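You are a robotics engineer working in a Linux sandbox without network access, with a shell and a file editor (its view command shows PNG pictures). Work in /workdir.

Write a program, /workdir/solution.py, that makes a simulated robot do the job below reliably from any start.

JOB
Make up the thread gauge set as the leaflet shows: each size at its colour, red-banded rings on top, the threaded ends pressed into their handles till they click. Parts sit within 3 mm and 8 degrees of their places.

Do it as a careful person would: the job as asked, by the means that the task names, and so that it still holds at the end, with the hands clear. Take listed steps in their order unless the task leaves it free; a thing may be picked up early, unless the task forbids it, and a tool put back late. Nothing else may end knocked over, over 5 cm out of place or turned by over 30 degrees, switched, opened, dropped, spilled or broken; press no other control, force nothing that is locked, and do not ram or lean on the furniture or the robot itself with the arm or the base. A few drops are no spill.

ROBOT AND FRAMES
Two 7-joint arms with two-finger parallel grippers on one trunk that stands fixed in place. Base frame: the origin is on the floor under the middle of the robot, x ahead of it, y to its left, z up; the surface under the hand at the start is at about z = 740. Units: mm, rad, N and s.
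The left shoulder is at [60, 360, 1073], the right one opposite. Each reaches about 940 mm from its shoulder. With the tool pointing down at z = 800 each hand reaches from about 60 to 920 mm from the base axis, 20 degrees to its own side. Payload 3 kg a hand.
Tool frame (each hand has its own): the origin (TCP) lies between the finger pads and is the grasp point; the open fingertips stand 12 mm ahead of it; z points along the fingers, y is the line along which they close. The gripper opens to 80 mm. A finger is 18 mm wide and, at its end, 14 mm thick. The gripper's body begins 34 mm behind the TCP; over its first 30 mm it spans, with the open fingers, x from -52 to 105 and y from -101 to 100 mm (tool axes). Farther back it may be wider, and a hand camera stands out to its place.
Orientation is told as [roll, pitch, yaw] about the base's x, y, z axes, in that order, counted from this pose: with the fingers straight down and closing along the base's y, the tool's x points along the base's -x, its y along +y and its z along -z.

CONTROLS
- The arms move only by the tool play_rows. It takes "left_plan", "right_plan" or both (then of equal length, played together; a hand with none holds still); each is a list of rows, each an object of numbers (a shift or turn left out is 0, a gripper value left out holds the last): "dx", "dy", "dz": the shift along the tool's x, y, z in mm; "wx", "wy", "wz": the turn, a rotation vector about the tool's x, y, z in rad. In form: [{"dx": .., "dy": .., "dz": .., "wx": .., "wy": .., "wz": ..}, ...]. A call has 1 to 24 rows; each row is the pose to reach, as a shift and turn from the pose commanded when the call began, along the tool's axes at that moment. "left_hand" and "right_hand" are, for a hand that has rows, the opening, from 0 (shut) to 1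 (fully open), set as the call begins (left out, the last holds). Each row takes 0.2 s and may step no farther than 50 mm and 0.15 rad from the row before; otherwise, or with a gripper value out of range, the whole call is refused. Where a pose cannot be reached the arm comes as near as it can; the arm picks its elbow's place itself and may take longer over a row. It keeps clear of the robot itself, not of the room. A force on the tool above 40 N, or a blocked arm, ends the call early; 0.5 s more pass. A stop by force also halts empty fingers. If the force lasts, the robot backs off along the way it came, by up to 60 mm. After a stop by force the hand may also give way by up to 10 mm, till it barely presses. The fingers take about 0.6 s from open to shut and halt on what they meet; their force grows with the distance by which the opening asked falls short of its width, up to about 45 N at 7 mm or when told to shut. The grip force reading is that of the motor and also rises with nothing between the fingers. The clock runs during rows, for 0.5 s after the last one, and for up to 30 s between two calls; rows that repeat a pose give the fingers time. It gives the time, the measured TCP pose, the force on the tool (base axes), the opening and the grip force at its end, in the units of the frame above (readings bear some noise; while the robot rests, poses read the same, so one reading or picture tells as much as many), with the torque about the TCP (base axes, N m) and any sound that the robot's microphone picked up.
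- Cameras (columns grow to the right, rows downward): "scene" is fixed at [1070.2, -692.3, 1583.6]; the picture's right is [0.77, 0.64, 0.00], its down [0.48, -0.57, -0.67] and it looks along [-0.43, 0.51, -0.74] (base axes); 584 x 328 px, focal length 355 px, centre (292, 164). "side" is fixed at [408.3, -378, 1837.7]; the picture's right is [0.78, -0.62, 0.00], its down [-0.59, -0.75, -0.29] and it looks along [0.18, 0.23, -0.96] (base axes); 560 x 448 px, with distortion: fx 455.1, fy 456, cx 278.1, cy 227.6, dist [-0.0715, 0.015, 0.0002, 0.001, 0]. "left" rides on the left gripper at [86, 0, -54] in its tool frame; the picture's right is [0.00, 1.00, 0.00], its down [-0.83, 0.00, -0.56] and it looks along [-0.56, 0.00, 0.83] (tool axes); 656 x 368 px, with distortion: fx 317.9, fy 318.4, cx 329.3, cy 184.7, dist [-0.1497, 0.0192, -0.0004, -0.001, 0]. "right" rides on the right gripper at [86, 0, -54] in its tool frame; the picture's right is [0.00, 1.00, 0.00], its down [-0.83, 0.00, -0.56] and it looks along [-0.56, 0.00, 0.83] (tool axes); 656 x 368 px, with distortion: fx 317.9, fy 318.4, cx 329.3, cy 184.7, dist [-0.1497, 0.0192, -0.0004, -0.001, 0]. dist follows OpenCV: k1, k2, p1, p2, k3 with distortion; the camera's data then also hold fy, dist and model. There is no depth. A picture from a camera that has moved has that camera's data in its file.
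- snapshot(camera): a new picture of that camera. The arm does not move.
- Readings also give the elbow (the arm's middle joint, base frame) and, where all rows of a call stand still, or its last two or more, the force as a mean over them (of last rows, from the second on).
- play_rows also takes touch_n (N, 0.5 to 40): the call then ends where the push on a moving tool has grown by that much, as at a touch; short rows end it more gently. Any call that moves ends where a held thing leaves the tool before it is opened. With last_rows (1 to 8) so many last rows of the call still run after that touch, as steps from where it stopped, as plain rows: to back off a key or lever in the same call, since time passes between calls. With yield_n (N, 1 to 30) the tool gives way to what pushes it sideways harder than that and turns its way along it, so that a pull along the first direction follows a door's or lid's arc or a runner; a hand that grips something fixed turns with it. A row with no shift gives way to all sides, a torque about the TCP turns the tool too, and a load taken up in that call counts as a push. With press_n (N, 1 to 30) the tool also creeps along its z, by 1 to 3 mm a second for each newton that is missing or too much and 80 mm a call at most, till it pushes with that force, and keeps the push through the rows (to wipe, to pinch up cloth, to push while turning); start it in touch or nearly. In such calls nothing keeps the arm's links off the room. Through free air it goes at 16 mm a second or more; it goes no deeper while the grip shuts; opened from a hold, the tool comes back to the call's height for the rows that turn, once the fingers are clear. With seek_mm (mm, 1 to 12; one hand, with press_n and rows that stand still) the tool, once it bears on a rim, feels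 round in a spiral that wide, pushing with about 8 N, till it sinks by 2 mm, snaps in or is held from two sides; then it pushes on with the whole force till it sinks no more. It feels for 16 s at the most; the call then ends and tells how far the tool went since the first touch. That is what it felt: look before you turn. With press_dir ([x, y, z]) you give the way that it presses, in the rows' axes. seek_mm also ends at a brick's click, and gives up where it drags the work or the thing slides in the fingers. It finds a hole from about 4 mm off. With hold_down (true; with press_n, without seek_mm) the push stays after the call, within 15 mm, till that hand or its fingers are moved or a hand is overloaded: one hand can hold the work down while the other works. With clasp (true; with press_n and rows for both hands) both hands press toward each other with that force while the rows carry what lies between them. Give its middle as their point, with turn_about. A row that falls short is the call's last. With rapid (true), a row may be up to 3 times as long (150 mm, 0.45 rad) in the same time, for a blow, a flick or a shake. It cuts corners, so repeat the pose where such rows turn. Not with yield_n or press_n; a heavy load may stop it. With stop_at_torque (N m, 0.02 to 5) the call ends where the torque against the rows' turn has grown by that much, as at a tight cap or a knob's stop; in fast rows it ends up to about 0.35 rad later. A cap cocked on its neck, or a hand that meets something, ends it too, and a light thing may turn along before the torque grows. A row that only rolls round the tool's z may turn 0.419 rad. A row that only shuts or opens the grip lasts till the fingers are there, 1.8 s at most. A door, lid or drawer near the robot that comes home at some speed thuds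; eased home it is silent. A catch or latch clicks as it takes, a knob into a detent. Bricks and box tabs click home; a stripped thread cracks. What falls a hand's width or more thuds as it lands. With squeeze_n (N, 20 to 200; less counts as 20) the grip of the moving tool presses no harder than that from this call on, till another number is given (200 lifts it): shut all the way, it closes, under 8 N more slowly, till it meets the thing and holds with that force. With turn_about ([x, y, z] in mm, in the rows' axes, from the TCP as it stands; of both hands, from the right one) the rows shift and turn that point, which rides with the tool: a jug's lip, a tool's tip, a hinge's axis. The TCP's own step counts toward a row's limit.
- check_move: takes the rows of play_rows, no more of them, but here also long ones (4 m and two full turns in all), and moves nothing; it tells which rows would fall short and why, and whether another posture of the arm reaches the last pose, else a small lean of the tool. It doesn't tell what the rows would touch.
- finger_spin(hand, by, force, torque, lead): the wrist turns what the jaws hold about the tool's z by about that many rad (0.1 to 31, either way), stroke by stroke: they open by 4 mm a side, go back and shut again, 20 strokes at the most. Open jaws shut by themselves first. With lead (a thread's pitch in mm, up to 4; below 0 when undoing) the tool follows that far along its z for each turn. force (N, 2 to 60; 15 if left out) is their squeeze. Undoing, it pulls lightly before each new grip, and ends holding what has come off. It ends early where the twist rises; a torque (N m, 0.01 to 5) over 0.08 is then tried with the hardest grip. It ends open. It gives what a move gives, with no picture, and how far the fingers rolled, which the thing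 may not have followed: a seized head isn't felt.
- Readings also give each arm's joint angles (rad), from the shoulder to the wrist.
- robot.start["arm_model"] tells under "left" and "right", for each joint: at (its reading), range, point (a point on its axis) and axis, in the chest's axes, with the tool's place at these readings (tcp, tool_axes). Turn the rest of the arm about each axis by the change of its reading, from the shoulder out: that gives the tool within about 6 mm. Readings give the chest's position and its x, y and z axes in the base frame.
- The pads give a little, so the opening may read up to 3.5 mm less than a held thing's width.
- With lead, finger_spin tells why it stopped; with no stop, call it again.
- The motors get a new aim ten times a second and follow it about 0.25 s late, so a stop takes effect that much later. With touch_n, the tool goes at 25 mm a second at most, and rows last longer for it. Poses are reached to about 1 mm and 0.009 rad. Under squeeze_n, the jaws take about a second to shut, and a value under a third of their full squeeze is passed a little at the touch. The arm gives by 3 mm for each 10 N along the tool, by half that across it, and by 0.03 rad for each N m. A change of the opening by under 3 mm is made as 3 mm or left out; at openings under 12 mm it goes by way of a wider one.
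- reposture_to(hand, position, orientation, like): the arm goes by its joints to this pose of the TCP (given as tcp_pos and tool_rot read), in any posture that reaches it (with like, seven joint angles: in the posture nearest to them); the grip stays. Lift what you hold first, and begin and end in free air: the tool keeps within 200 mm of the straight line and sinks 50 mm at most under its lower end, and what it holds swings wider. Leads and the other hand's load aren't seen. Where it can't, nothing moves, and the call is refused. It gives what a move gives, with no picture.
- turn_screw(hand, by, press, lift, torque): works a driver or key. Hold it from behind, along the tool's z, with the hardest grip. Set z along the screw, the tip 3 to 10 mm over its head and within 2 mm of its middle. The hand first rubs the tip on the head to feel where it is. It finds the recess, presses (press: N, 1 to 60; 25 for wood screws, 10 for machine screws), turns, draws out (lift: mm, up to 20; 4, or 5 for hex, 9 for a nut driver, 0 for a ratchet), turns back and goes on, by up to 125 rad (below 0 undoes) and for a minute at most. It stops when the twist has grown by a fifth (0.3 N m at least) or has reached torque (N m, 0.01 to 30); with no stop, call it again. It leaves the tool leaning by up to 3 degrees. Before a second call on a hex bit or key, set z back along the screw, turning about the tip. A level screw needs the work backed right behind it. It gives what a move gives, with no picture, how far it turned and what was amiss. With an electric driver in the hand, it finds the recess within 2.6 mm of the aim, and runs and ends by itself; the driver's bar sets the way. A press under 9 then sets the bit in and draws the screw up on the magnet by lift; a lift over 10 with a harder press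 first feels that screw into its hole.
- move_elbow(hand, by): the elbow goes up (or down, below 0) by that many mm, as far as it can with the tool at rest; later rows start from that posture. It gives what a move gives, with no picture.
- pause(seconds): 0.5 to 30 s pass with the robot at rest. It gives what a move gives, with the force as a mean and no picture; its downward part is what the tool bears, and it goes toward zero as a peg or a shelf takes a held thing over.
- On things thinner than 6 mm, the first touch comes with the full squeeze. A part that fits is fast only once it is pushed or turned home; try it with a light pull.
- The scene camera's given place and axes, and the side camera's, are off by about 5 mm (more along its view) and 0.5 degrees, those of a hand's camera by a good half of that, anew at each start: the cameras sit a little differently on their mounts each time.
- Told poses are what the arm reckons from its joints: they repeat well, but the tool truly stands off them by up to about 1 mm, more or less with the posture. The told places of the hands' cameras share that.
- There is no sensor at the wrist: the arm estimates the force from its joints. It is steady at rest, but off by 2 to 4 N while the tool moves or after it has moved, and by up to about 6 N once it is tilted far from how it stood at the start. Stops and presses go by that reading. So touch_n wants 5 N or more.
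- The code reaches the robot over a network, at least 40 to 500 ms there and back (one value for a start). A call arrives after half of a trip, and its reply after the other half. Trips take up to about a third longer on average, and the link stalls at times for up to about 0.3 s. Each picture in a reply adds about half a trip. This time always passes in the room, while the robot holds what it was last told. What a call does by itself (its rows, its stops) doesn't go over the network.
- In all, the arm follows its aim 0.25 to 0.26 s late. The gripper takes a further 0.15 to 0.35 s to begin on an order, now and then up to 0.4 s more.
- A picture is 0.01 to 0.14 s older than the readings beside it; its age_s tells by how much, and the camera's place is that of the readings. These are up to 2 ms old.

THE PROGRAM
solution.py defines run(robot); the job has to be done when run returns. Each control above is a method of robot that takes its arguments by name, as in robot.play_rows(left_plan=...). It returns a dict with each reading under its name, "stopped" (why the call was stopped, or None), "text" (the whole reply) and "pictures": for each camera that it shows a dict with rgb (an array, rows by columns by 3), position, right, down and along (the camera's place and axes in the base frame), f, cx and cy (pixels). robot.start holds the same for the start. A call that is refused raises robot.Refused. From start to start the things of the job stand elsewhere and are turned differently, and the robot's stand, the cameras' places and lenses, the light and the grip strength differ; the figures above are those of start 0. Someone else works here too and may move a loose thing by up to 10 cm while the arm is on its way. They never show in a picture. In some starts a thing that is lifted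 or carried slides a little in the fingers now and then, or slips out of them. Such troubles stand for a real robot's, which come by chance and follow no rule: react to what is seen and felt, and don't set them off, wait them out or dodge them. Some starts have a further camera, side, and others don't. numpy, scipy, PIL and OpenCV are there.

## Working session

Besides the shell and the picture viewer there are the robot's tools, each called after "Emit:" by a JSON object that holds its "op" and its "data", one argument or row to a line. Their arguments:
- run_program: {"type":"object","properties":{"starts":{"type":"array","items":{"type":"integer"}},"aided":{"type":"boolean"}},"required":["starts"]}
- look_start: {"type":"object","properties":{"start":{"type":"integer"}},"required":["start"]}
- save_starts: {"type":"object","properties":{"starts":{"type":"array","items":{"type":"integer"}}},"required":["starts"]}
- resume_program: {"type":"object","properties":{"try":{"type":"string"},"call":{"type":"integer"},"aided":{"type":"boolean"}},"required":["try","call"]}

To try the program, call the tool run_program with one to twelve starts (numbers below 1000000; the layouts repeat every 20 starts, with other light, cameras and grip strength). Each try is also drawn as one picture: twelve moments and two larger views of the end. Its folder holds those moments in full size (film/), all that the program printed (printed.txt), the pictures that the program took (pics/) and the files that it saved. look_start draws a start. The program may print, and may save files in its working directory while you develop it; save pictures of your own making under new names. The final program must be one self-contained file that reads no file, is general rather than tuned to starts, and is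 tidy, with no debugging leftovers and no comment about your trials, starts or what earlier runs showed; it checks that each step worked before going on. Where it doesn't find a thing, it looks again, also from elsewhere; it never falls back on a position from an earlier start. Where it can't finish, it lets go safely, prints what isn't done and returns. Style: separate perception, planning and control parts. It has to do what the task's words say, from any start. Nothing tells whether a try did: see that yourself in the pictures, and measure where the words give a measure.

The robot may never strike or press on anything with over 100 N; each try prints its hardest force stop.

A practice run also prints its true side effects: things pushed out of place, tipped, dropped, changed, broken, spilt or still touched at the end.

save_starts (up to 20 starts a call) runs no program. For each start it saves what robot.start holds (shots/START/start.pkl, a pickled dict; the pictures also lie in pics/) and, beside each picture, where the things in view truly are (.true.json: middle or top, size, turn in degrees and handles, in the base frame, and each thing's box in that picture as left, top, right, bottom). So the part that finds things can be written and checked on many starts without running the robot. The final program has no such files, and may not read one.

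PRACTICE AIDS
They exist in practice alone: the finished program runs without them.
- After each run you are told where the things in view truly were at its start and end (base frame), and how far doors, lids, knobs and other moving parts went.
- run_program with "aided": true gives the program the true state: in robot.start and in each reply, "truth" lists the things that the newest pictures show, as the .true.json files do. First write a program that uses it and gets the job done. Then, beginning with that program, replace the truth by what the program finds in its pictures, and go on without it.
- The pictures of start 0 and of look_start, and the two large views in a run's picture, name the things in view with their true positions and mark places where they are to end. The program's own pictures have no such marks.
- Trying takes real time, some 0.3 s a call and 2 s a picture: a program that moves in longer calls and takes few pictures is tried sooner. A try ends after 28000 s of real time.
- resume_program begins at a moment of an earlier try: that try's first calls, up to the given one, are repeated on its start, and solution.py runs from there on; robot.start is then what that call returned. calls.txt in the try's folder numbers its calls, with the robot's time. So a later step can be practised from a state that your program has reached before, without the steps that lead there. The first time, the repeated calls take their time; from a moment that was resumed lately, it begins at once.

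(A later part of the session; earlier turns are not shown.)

```bash
cd /workdir && cut -c1-230 runs/014_start11/log.txt
```

```text
21 57 SURVEY [459.8  14.6  -0.3] []
21 57 == M12 go ring clock 27.2
24 77   review True 0.99 err [-0.3 -0.3  0.2] t0/0
25 78   plan left seat c1.1 b0 o8.5 w37.0 h7 az0
28 85   review True 0.91 err [-0.7  0.8  0.3] t1/0
28 85   approach True 0.89 err [-0.6  0.4  0.5] t1/0
30 87     play l {'touch_n': 8.0} [309.  152.4 753.6] F [-1.3 -0.1 -1.7] g 53.9   
32 91   picked gap 37.1 q [ 0.5  0.2  0.1  2.9 -0.4  0.1 -2.1]
34 97   sight_in shift [ 1.1 -0.8 -0.5] rot [-0.1 -0.2 -0. ] err [-0.8 -0.1  1.2] t0/1 goal [441.4 127.5 791.5] stand [460.2  15.1   0.6] q [ 0.2  0.2  0.3  2.6 -0.2  0.4 -2.4]
37 104     play l {'touch_n': 8.0} [441.6 127.5 792. ] F [-0.7 -1.6  0.7] g 37.1   
43 116   seated M12 go ring True 1.00 [-0.4 -0.5 -0.4] err [-0.7 -0.8 -0.5] t0/0 yaw 93.0
43 116 == M16 go ring clock 94.8
45 119   review True 1.00 err [-0.3 -0.4 -0.3] t0/0
46 121   plan left seat c0.7 b0 o8.5 w44.0 h6 az90
48 126   review True 0.89 err [-1.2  0.4  0.7] t0/0
48 126   approach True 0.92 err [-1.  -0.2  0.2] t1/0
50 128     play l {'touch_n': 8.0} [467.4 214.4 766.3] F [-0.8  1.   0.5] g 60.9   
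52 136   picked gap 43.8 q [ 0.2  0.3  0.1  2.6 -0.1  0.3 -1.2]
54 141   sight_in shift [ 0.2 -0.5 -0.6] rot [-0.  -0.2 -0. ] err [-1.3 -0.4  0. ] t0/1 goal [441.9  64.1 791.4] stand [459.6  14.8  -0.2] q [ 0.4  0.3  0.2  2.5 -0.1  0.4 -0.8]
57 148     play l {'touch_n': 8.0} [442.7  62.9 815.2] F [-0.2 -1.5 -2.7] g 43.8 stopped in row 2 (left hand): the force on the tool changed by as much as was asked; the commanded pose now li  
58 153     play l {'press_n': 9} [442.9  64.1 797. ] F [-1.1 -1.  -1.6] g 43.8   
62 161   seated M16 go ring True 0.99 [-0.1 -0.1 -0.1] err [-0.9  0.1 -0.5] t1/0 yaw -90.0
62 161 == M20 go ring clock 128.6
65 169   review True 0.98 err [-0.1 -0.4 -0.4] t0/0
66 172    check: right hand would fall short: row 22, 23, 24 (row 22: joint 7 at its end (1 is at the shoulder); short by 17.0 mm and 0.82 rad; another posture of the arm reaches the last pose)
67 172   plan right seat c1.5 b12 o8.5 w52.3 h6 az-180
69 175   review True 0.78 err [-0.2 -0.1 -0.6] t1/0
69 175   approach True 0.86 err [ 0.  -0.2 -0.7] t1/0
71 178     play r {'touch_n': 8.0} [ 287.8 -167.9  754. ] F [0.6 0.6 1.4] g 68.9   
73 182   picked gap 52.5 q [0.5 0.2 0.2 2.9 0.3 0.2 0.4]
75 188   sight_in shift [ 0.  -0.   0.9] rot [-0.2 -0.3 -0.1] err [-0.2 -0.3 -0.4] t0/2 goal [442.7  -6.3 793.4] stand [460.5  14.7  -0.2] q [0.6 0.4 0.1 2.2 0.1 0.7 0.6]
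78 195     play r {'touch_n': 8.0} [442.2  -6.3 793. ] F [ 0.9 -0.3 -0.9] g 52.8   
83 202   seated M20 go ring True 0.99 [-0.2  0.  -1.1] err [-0.8  0.4 -1.3] t1/0 yaw 167.0
83 202 == M24 go ring clock 163.8
85 206   review True 0.99 err [-0.4  0.  -0.6] t0/0
86 208   plan right seat c0.9 b0 o8.5 w57.3 h4 az-45
90 216   review True 0.87 err [ 1.2 -2.2 -0.1] t0/0
90 216   approach True 0.78 err [ 0.2 -0.9 -1.8] t2/0
92 219     play r {'touch_n': 8.0} [ 468.2 -186.3  764.7] F [0.1 1.3 1.5] g 74.5 stopped in row 4 (right hand): the force on the tool changed by as much as was asked; the commanded pose now l  
94 227   picked gap 57.0 q [ 0.2  0.3  0.2  2.5 -0.1  0.3 -1.9]
96 233   sight_in shift [ 1.7  0.9 -1.8] rot [ 0.1 -0.2  0. ] err [ 0.9 -2.3  0.5] t0/1 goal [442.5 -84.9 790.2] stand [461.4  12.5  -0.7] q [ 0.3  0.2  0.3  2.5 -0.2  0.4 -1.6]
98 241     play r {'touch_n': 8.0} [442.8 -85.3 791.2] F [0.8 2.2 0.1] g 57.0 stopped in row 4 (right hand): the force on the tool changed by as much as was asked; the commanded pose now l  
103 254   seated M24 go ring True 0.99 [-0.3  0.9 -0.9] err [-0.  -0.  -1.3] t1/0 yaw -91.0
103 254 == M24 no-go ring clock 201.5
105 257   review True 0.99 err [-0.5  0.1 -0.1] t0/0
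106 260    check: right hand would fall short: row 14, 15, 21, 22, 23, 24 (row 14: joint 7 at its end (1 is at the shoulder); short by 1.0 mm and 0.297 rad; another posture of the arm reaches the last pose)
107 261    check: right hand would fall short: row 9, 10, 14, 15 (row 9: joint 7 at its end (1 is at the shoulder); short by 1.0 mm and 0.175 rad; another posture of the arm reaches the last pose)
108 262    check: right hand would fall short: row 13, 14, 20, 21, 22 (row 13: joint 7 at its end (1 is at the shoulder); short by 1.0 mm and 0.297 rad; another posture of the arm reaches the last pose)
109 264    check: right hand would fall short: row 9, 10, 14, 15 (row 9: joint 7 at its end (1 is at the shoulder); short by 1.0 mm and 0.297 rad; another posture of the arm reaches the last pose)
110 265    check: right hand would fall short: row 13, 14, 19, 20, 21 (row 13: joint 7 at its end (1 is at the shoulder); short by 1.0 mm and 0.175 rad; another posture of the arm reaches the last pose)
111 266    check: right hand would fall short: row 23, 24 (row 23: joint 2, 7 at its end (1 is at the shoulder); short by 14.0 mm and 0.75 rad; another posture of the arm reaches the last pose)
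112 266   plan right seat c1.5 b12 o8.5 w57.3 h8 az180
114 270   review True 0.92 err [-0.4  0.2 -0. ] t0/0
114 270   approach True 0.95 err [-0.5  0.1  0.1] t0/0
116 272     play r {'touch_n': 8.0} [ 349.3 -271.4  767.5] F [1.2 1.1 2.6] g 73.8   
118 279   picked gap 56.7 q [ 0.3  0.1 -0.   2.9  0.2  0.4  0.1]
120 285   sight_in shift [-0.2 -0.1  0.6] rot [-0.   0.4  0. ] err [-0.8  0.2 -0.5] t1/1 goal [442.1 -84.2 813.7] stand [460.6  14.8  -0.5] q [0.6 0.3 0.  2.4 0.2 0.7 0.4]
123 291     play r {'touch_n': 8.0} [442.2 -84.2 813.8] F [-2.1  2.  -0.1] g 56.7   
127 299   seated M24 no-go ring True 1.00 [ 0.2  0.1 -0. ] err [-0.5 -0.5 -0.4] t0/0 yaw -114.0
127 299 == M20 no-go ring clock 231.5
129 303   review True 0.96 err [-0.3 -0.   0.7] t0/0
130 305   plan right seat c0.7 b0 o8.5 w52.3 h7 az-90
132 309   review True 0.94 err [-0.1 -1.2 -0.3] t0/0
132 309   approach True 0.93 err [-0.  -0.4 -1. ] t0/0
134 313     play r {'touch_n': 8.0} [ 467.9 -274.   764.6] F [1.2 1.8 2.7] g 69.6   
136 325   picked gap 52.1 q [ 0.1  0.3  0.1  2.6 -0.1  0.2 -1.4]
138 331   sight_in shift [ 0.5  0.1 -1.1] rot [-0.1  0.2  0. ] err [-0.  -0.5 -0.4] t0/0 goal [443.   -7.9 808.7] stand [461.   12.9  -0.2] q [ 0.6  0.3  0.2  2.3 -0.1  0.5 -0.7]
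141 337     play r {'touch_n': 8.0} [442.8  -7.8 808.5] F [ 1.   0.2 -0.1] g 52.1   
145 347   seated M20 no-go ring True 0.98 [ 0.   0.1 -0.2] err [-0.7  0.3 -0.1] t1/0 yaw -93.0
145 347 == M16 no-go ring clock 265.1
148 354   review True 0.99 err [-0.7 -0.8  0.3] t0/0
149 356    check: left hand would fall short: row 21 (row 21: joint 4 at its end (1 is at the shoulder); short by 18.0 mm and 0.0 rad; another posture of the arm reaches the last pose)
150 356    check: left hand would fall short: row 19, 23, 24 (row 19: joint 4 at its end (1 is at the shoulder); short by 18.0 mm and 0.0 rad; another posture of the arm reaches the last pose)
151 357    check: left hand would fall short: row 17 (row 17: joint 4 at its end (1 is at the shoulder); short by 18.0 mm and 0.0 rad; another posture of the arm reaches the last pose)
152 357   plan left seat c2.0 b24 o8.5 w44.0 h10 az180
154 360   review True 0.98 err [-0.8 -0.8  0.3] t1/0
154 360   approach True 0.98 err [-0.7 -0.8  0.1] t1/0
156 363     play l {'touch_n': 8.0} [292.9 251.  756.4] F [-1.2  0.  -0.3] g 60.9   
158 367   picked gap 44.1 q [ 0.4  0.1 -0.   2.9  0.3  0.5  0.1]
160 372   sight_in shift [-0.  -0.3 -0.1] rot [0.1 0.9 0.1] err [ 0.1 -0.7  1.1] t1/1 goal [442.3  64.4 810.2] stand [461.   14.1  -0.1] q [0.6 0.4 0.  2.2 0.3 1.  0.4]
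163 379     play l {'touch_n': 8.0} [442.1  64.7 810.8] F [-1.2 -0.2 -1.2] g 44.1   
167 390   seated M16 no-go ring True 0.99 [-0.1  0.2  0.7] err [-0.5 -0.8  0.5] t1/0 yaw -15.0
167 390 == M12 no-go ring clock 299.5
169 393   review True 0.99 err [-0.4 -0.3  0.9] t0/0
170 395   plan left seat c0.8 b0 o8.5 w37.0 h8 az90
172 401   review True 0.98 err [-1.1 -0.2  1. ] t0/0
172 401   approach True 0.97 err [-0.9 -0.1  1.1] t0/0
174 404     play l {'touch_n': 8.0} [427.1 281.3 766.2] F [0.  0.7 0.1] g 53.9   
176 422   picked gap 36.8 q [ 0.3  0.2 -0.   2.8  0.1  0.2 -1.4]
178 428   sight_in shift [ 0.5 -1.1 -0.4] rot [-0.3  0.4 -0. ] err [-1.4  0.4  0.8] t1/1 goal [442.9 126.3 805.1] stand [460.4  14.3  -0. ] q [ 0.5  0.2  0.   2.6 -0.   0.4 -1. ]
181 435     play l {'touch_n': 8.0} [442.9 126.4 812.1] F [-0.2 -0.4 -1.5] g 36.8 stopped in row 2 (left hand): the force on the tool changed by as much as was asked; the commanded pose now li  
182 446     play l {'press_n': 9} [443.1 126.2 806.2] F [-3.5  1.8  9.2] g 36.8   
186 463   seated M12 no-go ring True 1.00 [-0.2 -0.6  0.5] err [-1.  -0.2  0.9] t1/0 yaw 156.0
186 463 == M20 handle clock 335.0
189 470   review True 0.80 err [-0.1 -0.2  0.1] t90/90
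190 472   plan right ASIDE c6.8 b105 o8.5 w19.0 h-34 az-60
192 478   review True 0.78 err [ 0.3 -2.2 -0. ] t89/90
192 478   approach True 0.60 err [ 0.2 -2.2 -0.2] t89/90
194 481     play r {'touch_n': 8.0} [ 552.7 -307.1  767.1] F [0.  2.7 1.9] g 35.7   
196 493   picked gap 18.5 q [ 0.4  0.4 -0.2  2.4 -0.4  0.4 -1.1]
198 500     play r {'touch_n': 8.0} [ 409.8 -206.2  768.5] F [-0.8  1.9  0.7] g 18.5   
202 509   review True 0.76 err [-0.9 -0.2  0.2] t91/90
203 512    check: right hand would fall short: row 23, 24 (row 23: joint 2, 7 at its end (1 is at the shoulder); short by 4.0 mm and 0.611 rad; another posture of the arm reaches the last pose)
204 512   plan right seat c2.5 b-52 o8.5 w28.9 h20 az-31
206 516   review True 0.76 err [0.6 0.1 0.2] t90/90
206 516   approach True 0.67 err [ 0.5  0.  -0.4] t90/90
208 519     play r {'touch_n': 8.0} [ 438.5 -254.   767.9] F [1.6 0.6 1.5] g 45.8   
210 531   picked gap 28.3 q [ 0.3  0.3 -0.2  2.5  0.9  0.9  0.4]
213 546   sight_in shift [0.1 0.8 2.1] rot [-0.  -1.4 -0. ] err [-2.2  0.5 -1.2] t2/0 goal [507.9  -8.8 821.4] stand [461.   14.4  -0.3] q [ 0.3  0.7  0.2  1.8  0.6  1.3 -2.5]
216 556     play r {'touch_n': 8.0} [507.5  -9.4 834. ] F [ 1.1  0.7 -2.5] g 28.3 stopped in row 2 (right hand): the force on the tool changed by as much as was asked; the commanded pose now l  
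217 572     play r {'press_n': 9} [507.   -9.  824.6] F [-0.5  2.3  1. ] g 28.3   
222 589   seated M20 handle True 0.63 [-0.3 -0.1 -0.5] err [-0.6  0.3 -0.4] t0/0 yaw -91.0
222 589 == M12 handle clock 412.3
225 597   review True 0.74 err [-0.2 -0.4 -0. ] t0/0
226 598   plan left seat c0.7 b0 o8.5 w17.0 h28 az60
228 604   review True 0.87 err [-1.4  0.   0.4] t1/0
228 604   approach True 0.73 err [-1.3 -0.1  0.4] t0/0
230 606     play l {'touch_n': 8.0} [554.  290.1 820.5] F [-0.9  0.4  0.1] g 33.6   
232 622   picked gap 17.1 q [ 0.2  0.3 -0.   2.4  0.   0.5 -1.9]
234 627   sight_in shift [ 0.5 -1.3 -0.5] rot [-0.1 -0.5 -0.2] err [-1.   0.1  0.1] t1/0 goal [502.2 126.9 829.3] stand [459.5  14.8  -0. ] q [ 0.4  0.2  0.1  2.4 -0.   0.5 -1.6]
237 638     play l {'touch_n': 8.0} [502.3 126.9 829.6] F [-1.2 -2.1 -0.8] g 17.1   
241 653   seated M12 handle True 0.74 [ 0.1 -0.2 -0.3] err [-0.9 -0.3  0.1] t0/0 yaw -90.0
241 653 == M16 handle clock 451.1
243 656   review True 0.41 err [-0.6 -0.4  0.2] t0/0
244 658   plan left seat c0.9 b0 o8.5 w21.0 h28 az0
247 665   review True 0.86 err [-1.4  0.2  0.7] t1/0
247 665   approach True 0.66 err [-1.5  0.1  0.5] t1/0
249 668     play l {'touch_n': 8.0} [560.8 132.1 818.2] F [-0.3 -1.1 -0.1] g 37.4   
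251 683   picked gap 21.0 q [ 0.2  0.4  0.2  2.2 -0.1  0.6 -2.2]
253 690   sight_in shift [ 0.6 -1.  -0.4] rot [-0.1 -0.8 -0.1] err [-1.3  0.3  0.5] t1/1 goal [500.6  64.1 828.9] stand [459.8  15.   -0.2] q [ 0.3  0.3  0.3  2.3 -0.2  0.6 -2.4]
256 704     play l {'touch_n': 8.0} [500.5  64.8 829.6] F [-0.3 -1.1 -0.7] g 21.0 stopped in row 2 (left hand): the force on the tool changed by as much as was asked; the commanded pose now li  
261 721   seated M16 handle True 0.49 [ 0.4 -0.2  0. ] err [-0.6 -0.6  0.3] t0/0 yaw 90.0
261 721 == M24 handle clock 489.9
264 729   review True 0.56 err [ 0.7  0.3 -0. ] t1/0
265 730   plan right seat c0.7 b0 o8.5 w29.0 h28 az-180
267 734   review True 0.77 err [-0.1 -0.  -0.6] t1/0
267 734   approach True 0.72 err [ 0.1 -0.  -0.8] t0/0
269 737     play r {'touch_n': 8.0} [ 555.3 -190.2  818.9] F [ 0.8 -0.8  2.8] g 45.5   
271 755   picked gap 29.0 q [ 0.8  0.4 -0.5  2.3  0.3  0.5  0.1]
273 761   sight_in shift [ 0.1  0.  -0.4] rot [ 0.1 -0.9  0. ] err [-0.8  0.1 -0.8] t1/0 goal [501.8 -84.4 828.6] stand [459.1  14.9  -0.5] q [ 1.1  0.3 -0.5  2.3  0.3  0.6  0.3]
276 770     play r {'touch_n': 8.0} [502.1 -84.3 828.7] F [-0.5  1.2 -0.7] g 29.0   
280 783   seated M24 handle True 0.68 [-0.5  0.1 -0.3] err [-0.6 -0.5 -0.3] t0/0 yaw -90.0
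280 783 == M24 end clock 523.5
282 787   review True 0.63 err [ 0.5 -1.8  0. ] t90/91
283 789   plan right seat c3.6 b68 o5.5 w24.0 h19 az-135
285 794   review True 0.51 err [-1.  -5.8  0. ] t90/91
285 795   approach True 0.57 err [ 1.1 -2.1 -2.6] t90/91
287 802     play r {'touch_n': 8.0} [ 438.5 -397.3  766.8] F [2.3 1.5 2.6] g 35.0 stopped in row 4 (right hand): the force on the tool changed by as much as was asked; the commanded pose now l  
289 819   picked gap 22.8 q [ 0.3  0.3 -0.4  2.7  1.5  0.4 -2.5]
291 833   seated M24 handle True 0.88 [-0.5  0.2  0.1] err [-0.2 -1.2  0.7] t0/0 yaw -90.0
291 833   sight_in shift [0. 0. 0.] rot [0. 0. 0.] err [-1.3 -1.6  1.6] t0/2 goal [505.2 -81.8 868.5] stand [460.4  13.9   0.1] q [ 1.   1.  -0.5  1.2  0.1  2.2 -0.4]
294 862     play r {'touch_n': 8.0} [504.6 -82.1 870.6] F [-0.5  1.6 -1.6] g 22.8 stopped in row 2 (right hand): the force on the tool changed by as much as was asked; the commanded pose now l  
295 874     play r {'press_n': 9} [504.8 -82.1 869.8] F [-1.3  1.7  8.5] g 22.8   
299 893     play r {'touch_n': 8.0} [501.8 -85.3 884.9] F [0.  1.2 1.2] g 0.0 stopped in row 3 (right hand): the force on the tool changed by as much as was asked; the commanded pose now l  
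300 913     play r {'press_n': 20} [502.4 -85.3 880.2] F [-4.4 -0.4 20.5] g 0.0  snap 
301 923   pressed True 'snap'
303 927   seated M24 end True 0.89 [0.  0.4 1.3] err [-0.6 -0.1  1.4] t0/0 yaw 33.0
303 927 == M16 end clock 571.5
306 934   review True 0.72 err [-0.4  0.8  0. ] t90/90
307 937    check: left hand would fall short: row 23, 24 (row 23: joint 2, 7 at its end (1 is at the shoulder); short by 2.0 mm and 0.489 rad; another posture of the arm reaches the last pose)
308 939    check: left hand would fall short: row 24 (row 24: joint 2, 7 at its end (1 is at the shoulder); short by 6.0 mm and 0.576 rad; another posture of the arm reaches the last pose)
309 941    check: left hand would fall short: row 24 (row 24: joint 2, 7 at its end (1 is at the shoulder); short by 8.0 mm and 0.785 rad; another posture of the arm reaches the last pose)
310 941   plan left seat c3.9 b-52 o3.5 w16.0 h9 az15
312 946   review True 0.72 err [-0.3  3.3  0. ] t90/90
312 946   approach True 0.71 err [-0.3  2.   0. ] t90/90
314 949     play l {'touch_n': 8.0} [374.6 375.4 768.3] F [ 0.3  1.6 -0.6] g 22.4   
316 961   picked gap 14.3 q [ 0.3  0.2 -0.5  2.7  1.2  0.8  0.2]
319 980   seated M16 handle True 0.64 [-0.4 -0.4 -0.2] err [-1.7  0.1  0.1] t1/0 yaw 90.0
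319 980   sight_in shift [0. 0. 0.] rot [0. 0. 0.] err [ 0.7 -0.4  2. ] t0/0 goal [509.7  67.5 857.2] stand [459.7  15.5  -0.3] q [ 0.3  0.7  0.1  1.7  0.5  1.6 -2.7]
322 1012     play l {'touch_n': 8.0} [510.7  67.6 860.6] F [-1.2 -0.6 -2.1] g 14.3 stopped in row 2 (left hand): the force on the tool changed by as much as was asked; the commanded pose now li  
323 1027     play l {'press_n': 9} [511.1  67.4 860.1] F [-2.2  0.6  8.4] g 14.3   
329 1054     play l {'touch_n': 8.0} [503.2  64.4 881.3] F [ 0.9 -2.5 -0.5] g 0.0 stopped in row 3 (left hand): the force on the tool changed by as much as was asked; the commanded pose now li  
330 1072     play l {'press_n': 20} [504.3  63.8 876.7] F [-3.8  0.2 21.1] g 0.0  snap 
331 1079   pressed True 'snap'
333 1082   seated M16 end True 0.90 [-0.   0.2  0.2] err [-0.9 -0.5 -0.4] t1/0 yaw 26.0
333 1082 == M12 end clock 633.1
335 1087   review True 0.71 err [-1.2 -0.5  0. ] t90/90
336 1088   plan left seat c3.6 b82 o8.5 w12.0 h9 az-120
338 1092   review True 0.70 err [-1.2 -0.3  0. ] t90/90
338 1092   approach True 0.74 err [-1.1 -0.3  0. ] t90/90
340 1094     play l {'touch_n': 8.0} [462.  400.8 766. ] F [ 0.3  0.7 -1.7] g 29.4   
342 1105   picked gap 10.5 q [ 0.1  0.3 -0.1  2.7  0.8  0.  -0.7]
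344 1116   seated M12 handle False 0.00 [ 0.1 -0.2 -0.3] err [-0.2 -0.5  0.2] t0/0 yaw -90.0
344 1116   sight_in shift [0. 0. 0.] rot [0. 0. 0.] err [ 0.6 -0.3  1.1] t0/0 goal [506.9 134.5 855.8] stand [460.5  14.5  -0. ] q [ 0.1  0.6 -0.1  2.   1.1  1.7  0.5]
347 1139     play l {'touch_n': 8.0} [507.1 135.1 857.9] F [-1.7  2.4  4.8] g 10.5   
348 1153     play l {'press_n': 9} [506.9 135.  857. ] F [-1.9  1.9  7.9] g 10.5   
352 1175     play l {'touch_n': 8.0} [503.5 127.7 878.4] F [ 0.1  0.8 -0.1] g 0.0 stopped in row 3 (left hand): the force on the tool changed by as much as was asked; the commanded pose now li  
353 1193     play l {'press_n': 20} [504.8 127.1 874.5] F [-2.3  0.8 18.9] g 0.0  snap 
354 1201   pressed True 'snap'
356 1205   seated M12 end True 0.82 [ 0.2  0.  -0.3] err [-0.7 -0.6  0.4] t0/0 yaw 48.0
356 1205 == M20 end clock 679.7
359 1211     move r {'by': 200} [ 516.7 -350.4  879.7] F [-0.9  0.3  0.3] g 80.1   
360 1212   review True 0.97 err [ 0.2 -0.2 -0. ] t0/0
361 1214   plan right seat c0.7 b0 o8.5 w20.0 h12 az150
363 1217   review True 0.87 err [0.1 0.5 0.5] t0/0
363 1217   approach True 0.88 err [0.4 0.3 0. ] t0/0
365 1220     play r {'touch_n': 8.0} [ 505.2 -349.6  787.6] F [0.4 1.6 1.8] g 36.8   
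367 1234   picked gap 19.2 q [ 0.7  0.3 -0.6  2.5  0.5  0.4  0.3]
369 1243   seated M20 handle True 0.35 [ 0.1  0.2 -1.8] err [ 0.   1.2 -1.6] t1/0 yaw -91.0
369 1243   sight_in shift [0. 0. 0.] rot [0. 0. 0.] err [ 0.7  0.2 -0.4] t0/0 goal [503.5  -6.1 861.3] stand [461.   15.1  -0.3] q [ 1.2  0.4 -0.5  2.2  0.3  0.7  1. ]
372 1272     play r {'touch_n': 8.0} [503.6  -5.6 866.9] F [-0.7  1.  -0.3] g 19.2 stopped in row 2 (right hand): the force on the tool changed by as much as was asked; the commanded pose now l  
373 1281     play r {'press_n': 9} [503.6  -5.4 862.9] F [-1.2 -1.3  7.3] g 19.2   
378 1305     play r {'touch_n': 8.0} [504.4  -4.9 883.9] F [ 0.6 -0.9  3.4] g 0.0 stopped in row 3 (right hand): the force on the tool changed by as much as was asked; the commanded pose now l  
379 1327     play r {'press_n': 20} [504.7  -4.3 881.8] F [-1.8 -1.5 18.4] g 0.0   
380 1350     play r {'press_n': 30} [504.9  -4.1 878.2] F [-4.8 -2.6 31.7] g 0.0  snap 
381 1361   pressed True 'snap'
383 1365   seated M20 end True 0.97 [-0.1 -0.1  0.2] err [-0.8  0.4  0.4] t0/0 yaw -85.0
384 1369 END 735.7
```

View /workdir/runs/014_start11/film.png

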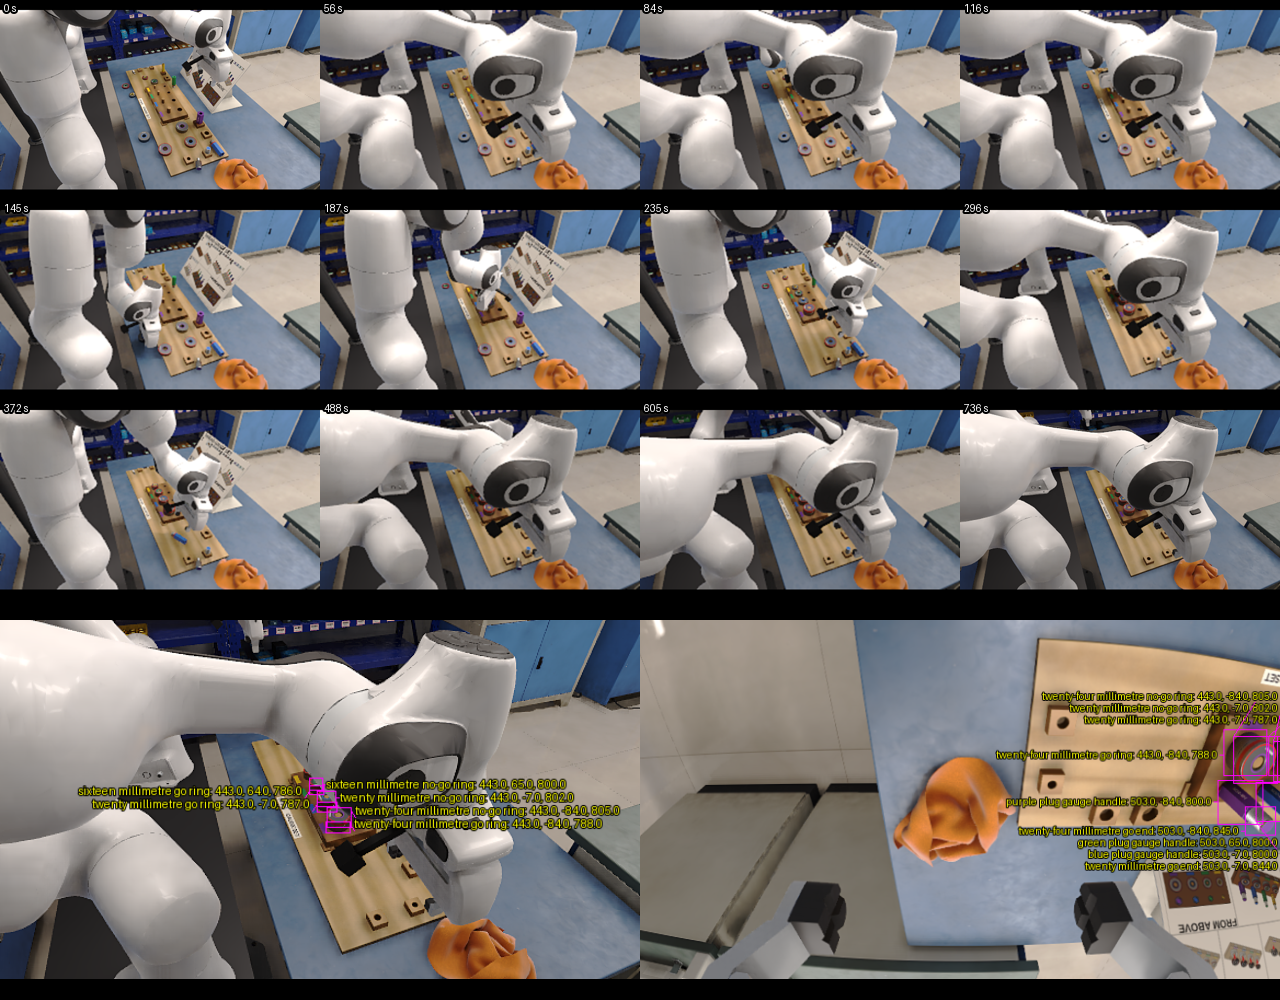

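Emit:
{"op": "run_program", "data": {
  "starts": [0,1,2,3,4,5],
  "aided": true
}}

```text
start 0: the program ran to its end; ended at 616 s after 381 calls; force stops 0; side effects: none; picture: runs/015_start0/film.png
truly, at the start (base frame, mm): twelve millimetre go ring middle [630.0, 66.0, 759.0], turned -172.0 degrees; twelve millimetre no-go ring middle [668.0, 153.0, 757.0], turned -90.0 degrees; yellow plug gauge handle middle [755.0, 140.0, 791.0], turned -90.0 degrees; sixteen millimetre go ring middle [712.0, 65.0, 760.0], turned 114.0 degrees; sixteen millimetre no-go ring middle [550.0, 128.0, 758.0], turned -26.0 degrees; green plug gauge handle middle [801.0, 82.0, 777.0], turned -85.0 degrees; twenty millimetre go ring middle [517.0, -297.0, 757.0], turned 119.0 degrees; twenty millimetre no-go ring middle [668.0, -423.0, 758.0], turned -90.0 degrees; blue plug gauge handle middle [805.0, -389.0, 777.0], turned -75.0 degrees; twenty-four millimetre go ring middle [668.0, -335.0, 762.0], turned -90.0 degrees; twenty-four millimetre no-go ring middle [541.0, -411.0, 759.0], turned 81.0 degrees; purple plug gauge handle middle [802.0, -291.0, 777.0], turned 6.0 degrees; twelve millimetre go end middle [705.0, 197.0, 758.0], turned -154.0 degrees; sixteen millimetre go end middle [583.0, 317.0, 748.0], turned 82.0 degrees; twenty millimetre go end middle [650.0, -616.0, 750.0], turned -95.0 degrees; twenty-four millimetre go end middle [568.0, -483.0, 764.0], turned -160.0 degrees
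truly, at the end (base frame, mm): twelve millimetre go ring middle [643.0, -23.0, 785.0], turned -174.0 degrees; twelve millimetre no-go ring middle [643.0, -22.0, 797.0], turned -93.0 degrees; yellow plug gauge handle middle [703.0, -22.0, 800.0], turned -89.0 degrees; sixteen millimetre go ring middle [643.0, -86.0, 786.0], turned 112.0 degrees; sixteen millimetre no-go ring middle [643.0, -85.0, 800.0], turned -24.0 degrees; green plug gauge handle middle [703.0, -86.0, 800.0], turned -91.0 degrees; twenty millimetre go ring middle [643.0, -156.0, 787.0], turned 117.0 degrees; twenty millimetre no-go ring middle [643.0, -156.0, 802.0], turned -93.0 degrees; blue plug gauge handle middle [703.0, -156.0, 800.0], turned -90.0 degrees; twenty-four millimetre go ring middle [643.0, -234.0, 788.0], turned -90.0 degrees; twenty-four millimetre no-go ring middle [643.0, -234.0, 805.0], turned 78.0 degrees; purple plug gauge handle middle [703.0, -233.0, 800.0], turned 30.0 degrees; twelve millimetre go end middle [703.0, -22.0, 842.0], turned 63.0 degrees; sixteen millimetre go end middle [703.0, -86.0, 843.0], turned -143.0 degrees; twenty millimetre go end middle [703.0, -156.0, 844.0], turned -64.0 degrees; twenty-four millimetre go end middle [703.0, -233.0, 845.0], turned -42.0 degrees
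The set is made up.

start 1: the program ran to its end; ended at 973 s after 562 calls; force stops 1, the hardest at 40 N; side effects: none; picture: runs/015_start1/film.png
truly, at the start (base frame, mm): twelve millimetre go ring middle [365.0, 125.0, 753.0], turned 95.0 degrees; twelve millimetre no-go ring middle [518.0, 303.0, 757.0], turned -90.0 degrees; yellow plug gauge handle middle [605.0, 290.0, 791.0], turned -90.0 degrees; sixteen millimetre go ring middle [552.0, 213.0, 760.0], turned 22.0 degrees; sixteen millimetre no-go ring middle [432.0, 303.0, 758.0], turned -90.0 degrees; green plug gauge handle middle [604.0, 130.0, 789.0], turned -173.0 degrees; twenty millimetre go ring middle [356.0, -177.0, 755.0], turned 161.0 degrees; twenty millimetre no-go ring middle [450.0, -266.0, 758.0], turned 98.0 degrees; blue plug gauge handle middle [613.0, -301.0, 789.0], turned 89.0 degrees; twenty-four millimetre go ring middle [518.0, -185.0, 762.0], turned -90.0 degrees; twenty-four millimetre no-go ring middle [375.0, -279.0, 757.0], turned -2.0 degrees; purple plug gauge handle middle [685.0, -207.0, 754.0], turned 87.0 degrees; twelve millimetre go end middle [570.0, 318.0, 758.0], turned -146.0 degrees; sixteen millimetre go end middle [367.0, 364.0, 748.0], turned 170.0 degrees; twenty millimetre go end middle [562.0, -384.0, 762.0], turned -105.0 degrees; twenty-four millimetre go end middle [292.0, -351.0, 752.0], turned -176.0 degrees
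truly, at the end (base frame, mm): twelve millimetre go ring middle [493.0, 128.0, 785.0], turned 50.0 degrees; twelve millimetre no-go ring middle [493.0, 128.0, 797.0], turned -92.0 degrees; yellow plug gauge handle middle [553.0, 128.0, 800.0], turned -89.0 degrees; sixteen millimetre go ring middle [493.0, 65.0, 786.0], turned 22.0 degrees; sixteen millimetre no-go ring middle [493.0, 65.0, 800.0], turned -89.0 degrees; green plug gauge handle middle [553.0, 65.0, 800.0], turned -132.0 degrees; twenty millimetre go ring middle [493.0, -6.0, 787.0], turned 159.0 degrees; twenty millimetre no-go ring middle [493.0, -6.0, 802.0], turned 95.0 degrees; blue plug gauge handle middle [553.0, -6.0, 800.0], turned 89.0 degrees; twenty-four millimetre go ring middle [493.0, -84.0, 788.0], turned -90.0 degrees; twenty-four millimetre no-go ring middle [493.0, -84.0, 805.0], turned -2.0 degrees; purple plug gauge handle middle [553.0, -84.0, 800.0], turned 151.0 degrees; twelve millimetre go end middle [553.0, 128.0, 842.0], turned 101.0 degrees; sixteen millimetre go end middle [553.0, 65.0, 844.0], turned 142.0 degrees; twenty millimetre go end middle [553.0, -6.0, 844.0], turned 153.0 degrees; twenty-four millimetre go end middle [553.0, -84.0, 845.0], turned 47.0 degrees
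M20 end: there is no room to take it.
M16 end: it didn't go in.
M12 end: it has been moved.
M16 end: the fingers shut to 8 mm instead of 16 mm.
M12 end: the fingers shut to 14 mm instead of 12 mm.
The set is made up.

start 2: the program ran to its end; ended at 832 s after 455 calls; force stops 0; side effects: none; picture: runs/015_start2/film.png
truly, at the start (base frame, mm): twelve millimetre go ring middle [450.0, 139.0, 747.0], turned 25.0 degrees; twelve millimetre no-go ring middle [618.0, 203.0, 757.0], turned -90.0 degrees; yellow plug gauge handle middle [705.0, 190.0, 791.0], turned -90.0 degrees; sixteen millimetre go ring middle [618.0, 115.0, 760.0], turned -90.0 degrees; sixteen millimetre no-go ring middle [532.0, 203.0, 758.0], turned -90.0 degrees; green plug gauge handle middle [733.0, 91.0, 789.0], turned -128.0 degrees; twenty millimetre go ring middle [461.0, -331.0, 756.0], turned 177.0 degrees; twenty millimetre no-go ring middle [618.0, -373.0, 758.0], turned -90.0 degrees; blue plug gauge handle middle [754.0, -391.0, 777.0], turned -72.0 degrees; twenty-four millimetre go ring middle [618.0, -285.0, 762.0], turned -90.0 degrees; twenty-four millimetre no-go ring middle [532.0, -373.0, 759.0], turned -90.0 degrees; purple plug gauge handle middle [707.0, -231.0, 789.0], turned 170.0 degrees; twelve millimetre go end middle [670.0, 235.0, 758.0], turned -81.0 degrees; sixteen millimetre go end middle [515.0, 278.0, 760.0], turned -151.0 degrees; twenty millimetre go end middle [624.0, -464.0, 762.0], turned 176.0 degrees; twenty-four millimetre go end middle [596.0, -472.0, 764.0], turned 144.0 degrees
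truly, at the end (base frame, mm): twelve millimetre go ring middle [593.0, 28.0, 785.0], turned 22.0 degrees; twelve millimetre no-go ring middle [593.0, 28.0, 797.0], turned -89.0 degrees; yellow plug gauge handle middle [653.0, 29.0, 800.0], turned -149.0 degrees; sixteen millimetre go ring middle [593.0, -35.0, 786.0], turned -90.0 degrees; sixteen millimetre no-go ring middle [593.0, -35.0, 800.0], turned -89.0 degrees; green plug gauge handle middle [653.0, -34.0, 800.0], turned -150.0 degrees; twenty millimetre go ring middle [593.0, -105.0, 787.0], turned 178.0 degrees; twenty millimetre no-go ring middle [593.0, -105.0, 802.0], turned -90.0 degrees; blue plug gauge handle middle [653.0, -106.0, 800.0], turned -90.0 degrees; twenty-four millimetre go ring middle [593.0, -183.0, 788.0], turned -90.0 degrees; twenty-four millimetre no-go ring middle [593.0, -183.0, 805.0], turned -90.0 degrees; purple plug gauge handle middle [652.0, -184.0, 800.0], turned 150.0 degrees; twelve millimetre go end middle [653.0, 29.0, 842.0], turned 40.0 degrees; sixteen millimetre go end middle [653.0, -34.0, 843.0], turned 73.0 degrees; twenty millimetre go end middle [653.0, -106.0, 844.0], turned -51.0 degrees; twenty-four millimetre go end middle [652.0, -184.0, 845.0], turned -3.0 degrees
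M16 go ring: it slipped out of the fingers.
M16 handle: it slipped out of the fingers.
The set is made up.

start 3: the program ran to its end; ended at 1160 s after 639 calls; force stops 0; side effects: none; picture: runs/015_start3/film.png
truly, at the start (base frame, mm): twelve millimetre go ring middle [415.0, 257.0, 753.0], turned 16.0 degrees; twelve millimetre no-go ring middle [591.0, 305.0, 757.0], turned -13.0 degrees; yellow plug gauge handle middle [655.0, 290.0, 791.0], turned -90.0 degrees; sixteen millimetre go ring middle [568.0, 215.0, 760.0], turned -90.0 degrees; sixteen millimetre no-go ring middle [482.0, 303.0, 758.0], turned -90.0 degrees; green plug gauge handle middle [714.0, 157.0, 750.0], turned -158.0 degrees; twenty millimetre go ring middle [499.0, -206.0, 761.0], turned -178.0 degrees; twenty millimetre no-go ring middle [551.0, -291.0, 758.0], turned -155.0 degrees; blue plug gauge handle middle [646.0, -317.0, 789.0], turned -66.0 degrees; twenty-four millimetre go ring middle [568.0, -185.0, 762.0], turned -90.0 degrees; twenty-four millimetre no-go ring middle [452.0, -313.0, 759.0], turned -23.0 degrees; purple plug gauge handle middle [683.0, -156.0, 789.0], turned -72.0 degrees; twelve millimetre go end middle [547.0, 353.0, 758.0], turned 163.0 degrees; sixteen millimetre go end middle [527.0, 443.0, 748.0], turned -136.0 degrees; twenty millimetre go end middle [573.0, -360.0, 762.0], turned -179.0 degrees; twenty-four millimetre go end middle [520.0, -350.0, 776.0], turned -90.0 degrees
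truly, at the end (base frame, mm): twelve millimetre go ring middle [542.0, 128.0, 785.0], turned 16.0 degrees; twelve millimetre no-go ring middle [543.0, 128.0, 797.0], turned -14.0 degrees; yellow plug gauge handle middle [603.0, 128.0, 800.0], turned -90.0 degrees; sixteen millimetre go ring middle [542.0, 64.0, 786.0], turned -89.0 degrees; sixteen millimetre no-go ring middle [543.0, 65.0, 800.0], turned -92.0 degrees; green plug gauge handle middle [603.0, 65.0, 800.0], turned 151.0 degrees; twenty millimetre go ring middle [543.0, -6.0, 787.0], turned -179.0 degrees; twenty millimetre no-go ring middle [542.0, -7.0, 802.0], turned -154.0 degrees; blue plug gauge handle middle [603.0, -6.0, 800.0], turned -90.0 degrees; twenty-four millimetre go ring middle [543.0, -84.0, 788.0], turned -94.0 degrees; twenty-four millimetre no-go ring middle [543.0, -84.0, 805.0], turned -24.0 degrees; purple plug gauge handle middle [602.0, -84.0, 800.0], turned -90.0 degrees; twelve millimetre go end middle [603.0, 128.0, 843.0], turned 49.0 degrees; sixteen millimetre go end middle [603.0, 65.0, 843.0], turned 173.0 degrees; twenty millimetre go end middle [573.0, -360.0, 762.0], turned -179.0 degrees; twenty-four millimetre go end middle [603.0, -84.0, 846.0], turned -93.0 degrees
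M24 end: it wasn't found.
M20 end: it has been moved.
M24 end: it wasn't found.
M20 end: it has been moved.
M20 end: it has been moved.
M24 end: its pose stayed uncertain.
M20 end: it has been moved.
M20 end: it has been moved.
M20 end: it has been moved.
M20 end: it has been moved.
M20 end: it has been moved.
Not done: M20 end.

start 4: the program ran to its end; ended at 746 s after 472 calls; force stops 0; side effects: none; picture: runs/015_start4/film.png
truly, at the start (base frame, mm): twelve millimetre go ring middle [414.0, 111.0, 759.0], turned 11.0 degrees; twelve millimetre no-go ring middle [487.0, 204.0, 757.0], turned -134.0 degrees; yellow plug gauge handle middle [605.0, 190.0, 791.0], turned -90.0 degrees; sixteen millimetre go ring middle [518.0, 115.0, 760.0], turned -90.0 degrees; sixteen millimetre no-go ring middle [326.0, 147.0, 746.0], turned 177.0 degrees; green plug gauge handle middle [635.0, 130.0, 789.0], turned -119.0 degrees; twenty millimetre go ring middle [402.0, -232.0, 761.0], turned 171.0 degrees; twenty millimetre no-go ring middle [518.0, -373.0, 758.0], turned -90.0 degrees; blue plug gauge handle middle [693.0, -296.0, 752.0], turned 86.0 degrees; twenty-four millimetre go ring middle [518.0, -285.0, 762.0], turned -90.0 degrees; twenty-four millimetre no-go ring middle [371.0, -378.0, 756.0], turned 154.0 degrees; purple plug gauge handle middle [695.0, -259.0, 754.0], turned 169.0 degrees; twelve millimetre go end middle [561.0, 314.0, 758.0], turned 28.0 degrees; sixteen millimetre go end middle [388.0, 226.0, 760.0], turned -88.0 degrees; twenty millimetre go end middle [582.0, -409.0, 762.0], turned 125.0 degrees; twenty-four millimetre go end middle [428.0, -473.0, 764.0], turned -43.0 degrees
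truly, at the end (base frame, mm): twelve millimetre go ring middle [493.0, 28.0, 785.0], turned 11.0 degrees; twelve millimetre no-go ring middle [493.0, 28.0, 797.0], turned -133.0 degrees; yellow plug gauge handle middle [552.0, 28.0, 800.0], turned -91.0 degrees; sixteen millimetre go ring middle [493.0, -36.0, 786.0], turned -91.0 degrees; sixteen millimetre no-go ring middle [493.0, -35.0, 800.0], turned 177.0 degrees; green plug gauge handle middle [552.0, -35.0, 800.0], turned -150.0 degrees; twenty millimetre go ring middle [493.0, -107.0, 787.0], turned 171.0 degrees; twenty millimetre no-go ring middle [493.0, -107.0, 802.0], turned -91.0 degrees; blue plug gauge handle middle [553.0, -106.0, 800.0], turned -151.0 degrees; twenty-four millimetre go ring middle [493.0, -184.0, 788.0], turned -93.0 degrees; twenty-four millimetre no-go ring middle [493.0, -184.0, 805.0], turned 154.0 degrees; purple plug gauge handle middle [553.0, -184.0, 800.0], turned -30.0 degrees; twelve millimetre go end middle [552.0, 28.0, 843.0], turned 79.0 degrees; sixteen millimetre go end middle [552.0, -35.0, 843.0], turned -180.0 degrees; twenty millimetre go end middle [553.0, -106.0, 844.0], turned -26.0 degrees; twenty-four millimetre go end middle [553.0, -184.0, 845.0], turned -27.0 degrees
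M16 go ring: it has been moved.
M16 handle: it has been moved.
M20 end: it slipped out of the fingers.
The set is made up.

start 5: the program ran to its end; ended at 1059 s after 561 calls; force stops 0; side effects: none; picture: runs/015_start5/film.png
truly, at the start (base frame, mm): twelve millimetre go ring middle [391.0, 119.0, 759.0], turned 31.0 degrees; twelve millimetre no-go ring middle [486.0, 281.0, 757.0], turned -72.0 degrees; yellow plug gauge handle middle [605.0, 290.0, 791.0], turned -90.0 degrees; sixteen millimetre go ring middle [518.0, 215.0, 760.0], turned -90.0 degrees; sixteen millimetre no-go ring middle [421.0, 272.0, 758.0], turned 100.0 degrees; green plug gauge handle middle [628.0, 131.0, 789.0], turned 34.0 degrees; twenty millimetre go ring middle [348.0, -239.0, 749.0], turned -43.0 degrees; twenty millimetre no-go ring middle [516.0, -285.0, 758.0], turned 3.0 degrees; blue plug gauge handle middle [632.0, -317.0, 789.0], turned 30.0 degrees; twenty-four millimetre go ring middle [518.0, -185.0, 762.0], turned -90.0 degrees; twenty-four millimetre no-go ring middle [432.0, -273.0, 759.0], turned -90.0 degrees; purple plug gauge handle middle [607.0, -107.0, 766.0], turned 100.0 degrees; twelve millimetre go end middle [523.0, 391.0, 758.0], turned 121.0 degrees; sixteen millimetre go end middle [433.0, 342.0, 760.0], turned 157.0 degrees; twenty millimetre go end middle [590.0, -360.0, 762.0], turned -54.0 degrees; twenty-four millimetre go end middle [423.0, -355.0, 764.0], turned 75.0 degrees
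truly, at the end (base frame, mm): twelve millimetre go ring middle [492.0, 128.0, 785.0], turned 32.0 degrees; twelve millimetre no-go ring middle [492.0, 129.0, 797.0], turned -71.0 degrees; yellow plug gauge handle middle [552.0, 129.0, 800.0], turned -90.0 degrees; sixteen millimetre go ring middle [492.0, 65.0, 786.0], turned -90.0 degrees; sixteen millimetre no-go ring middle [492.0, 65.0, 800.0], turned 97.0 degrees; green plug gauge handle middle [552.0, 66.0, 800.0], turned 30.0 degrees; twenty millimetre go ring middle [493.0, -5.0, 787.0], turned -44.0 degrees; twenty millimetre no-go ring middle [493.0, -5.0, 802.0], turned 5.0 degrees; blue plug gauge handle middle [553.0, -6.0, 800.0], turned 43.0 degrees; twenty-four millimetre go ring middle [492.0, -83.0, 788.0], turned -91.0 degrees; twenty-four millimetre no-go ring middle [493.0, -84.0, 805.0], turned -92.0 degrees; purple plug gauge handle middle [552.0, -83.0, 800.0], turned 89.0 degrees; twelve millimetre go end middle [489.0, 262.0, 758.0], turned 117.0 degrees; sixteen millimetre go end middle [552.0, 66.0, 843.0], turned 33.0 degrees; twenty millimetre go end middle [553.0, -6.0, 844.0], turned -3.0 degrees; twenty-four millimetre go end middle [552.0, -83.0, 845.0], turned -46.0 degrees
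M24 go ring: it slipped out of the fingers.
M12 end: the fingers shut to 11 mm instead of 7 mm.
M12 end: it slipped out of the fingers.
M12 end: its pose stayed uncertain.
M12 end: its pose stayed uncertain.
M12 end: its pose stayed uncertain.
M12 end: its pose stayed uncertain.
M12 end: its pose stayed uncertain.
M12 end: its pose stayed uncertain.
Not done: M12 end.
```

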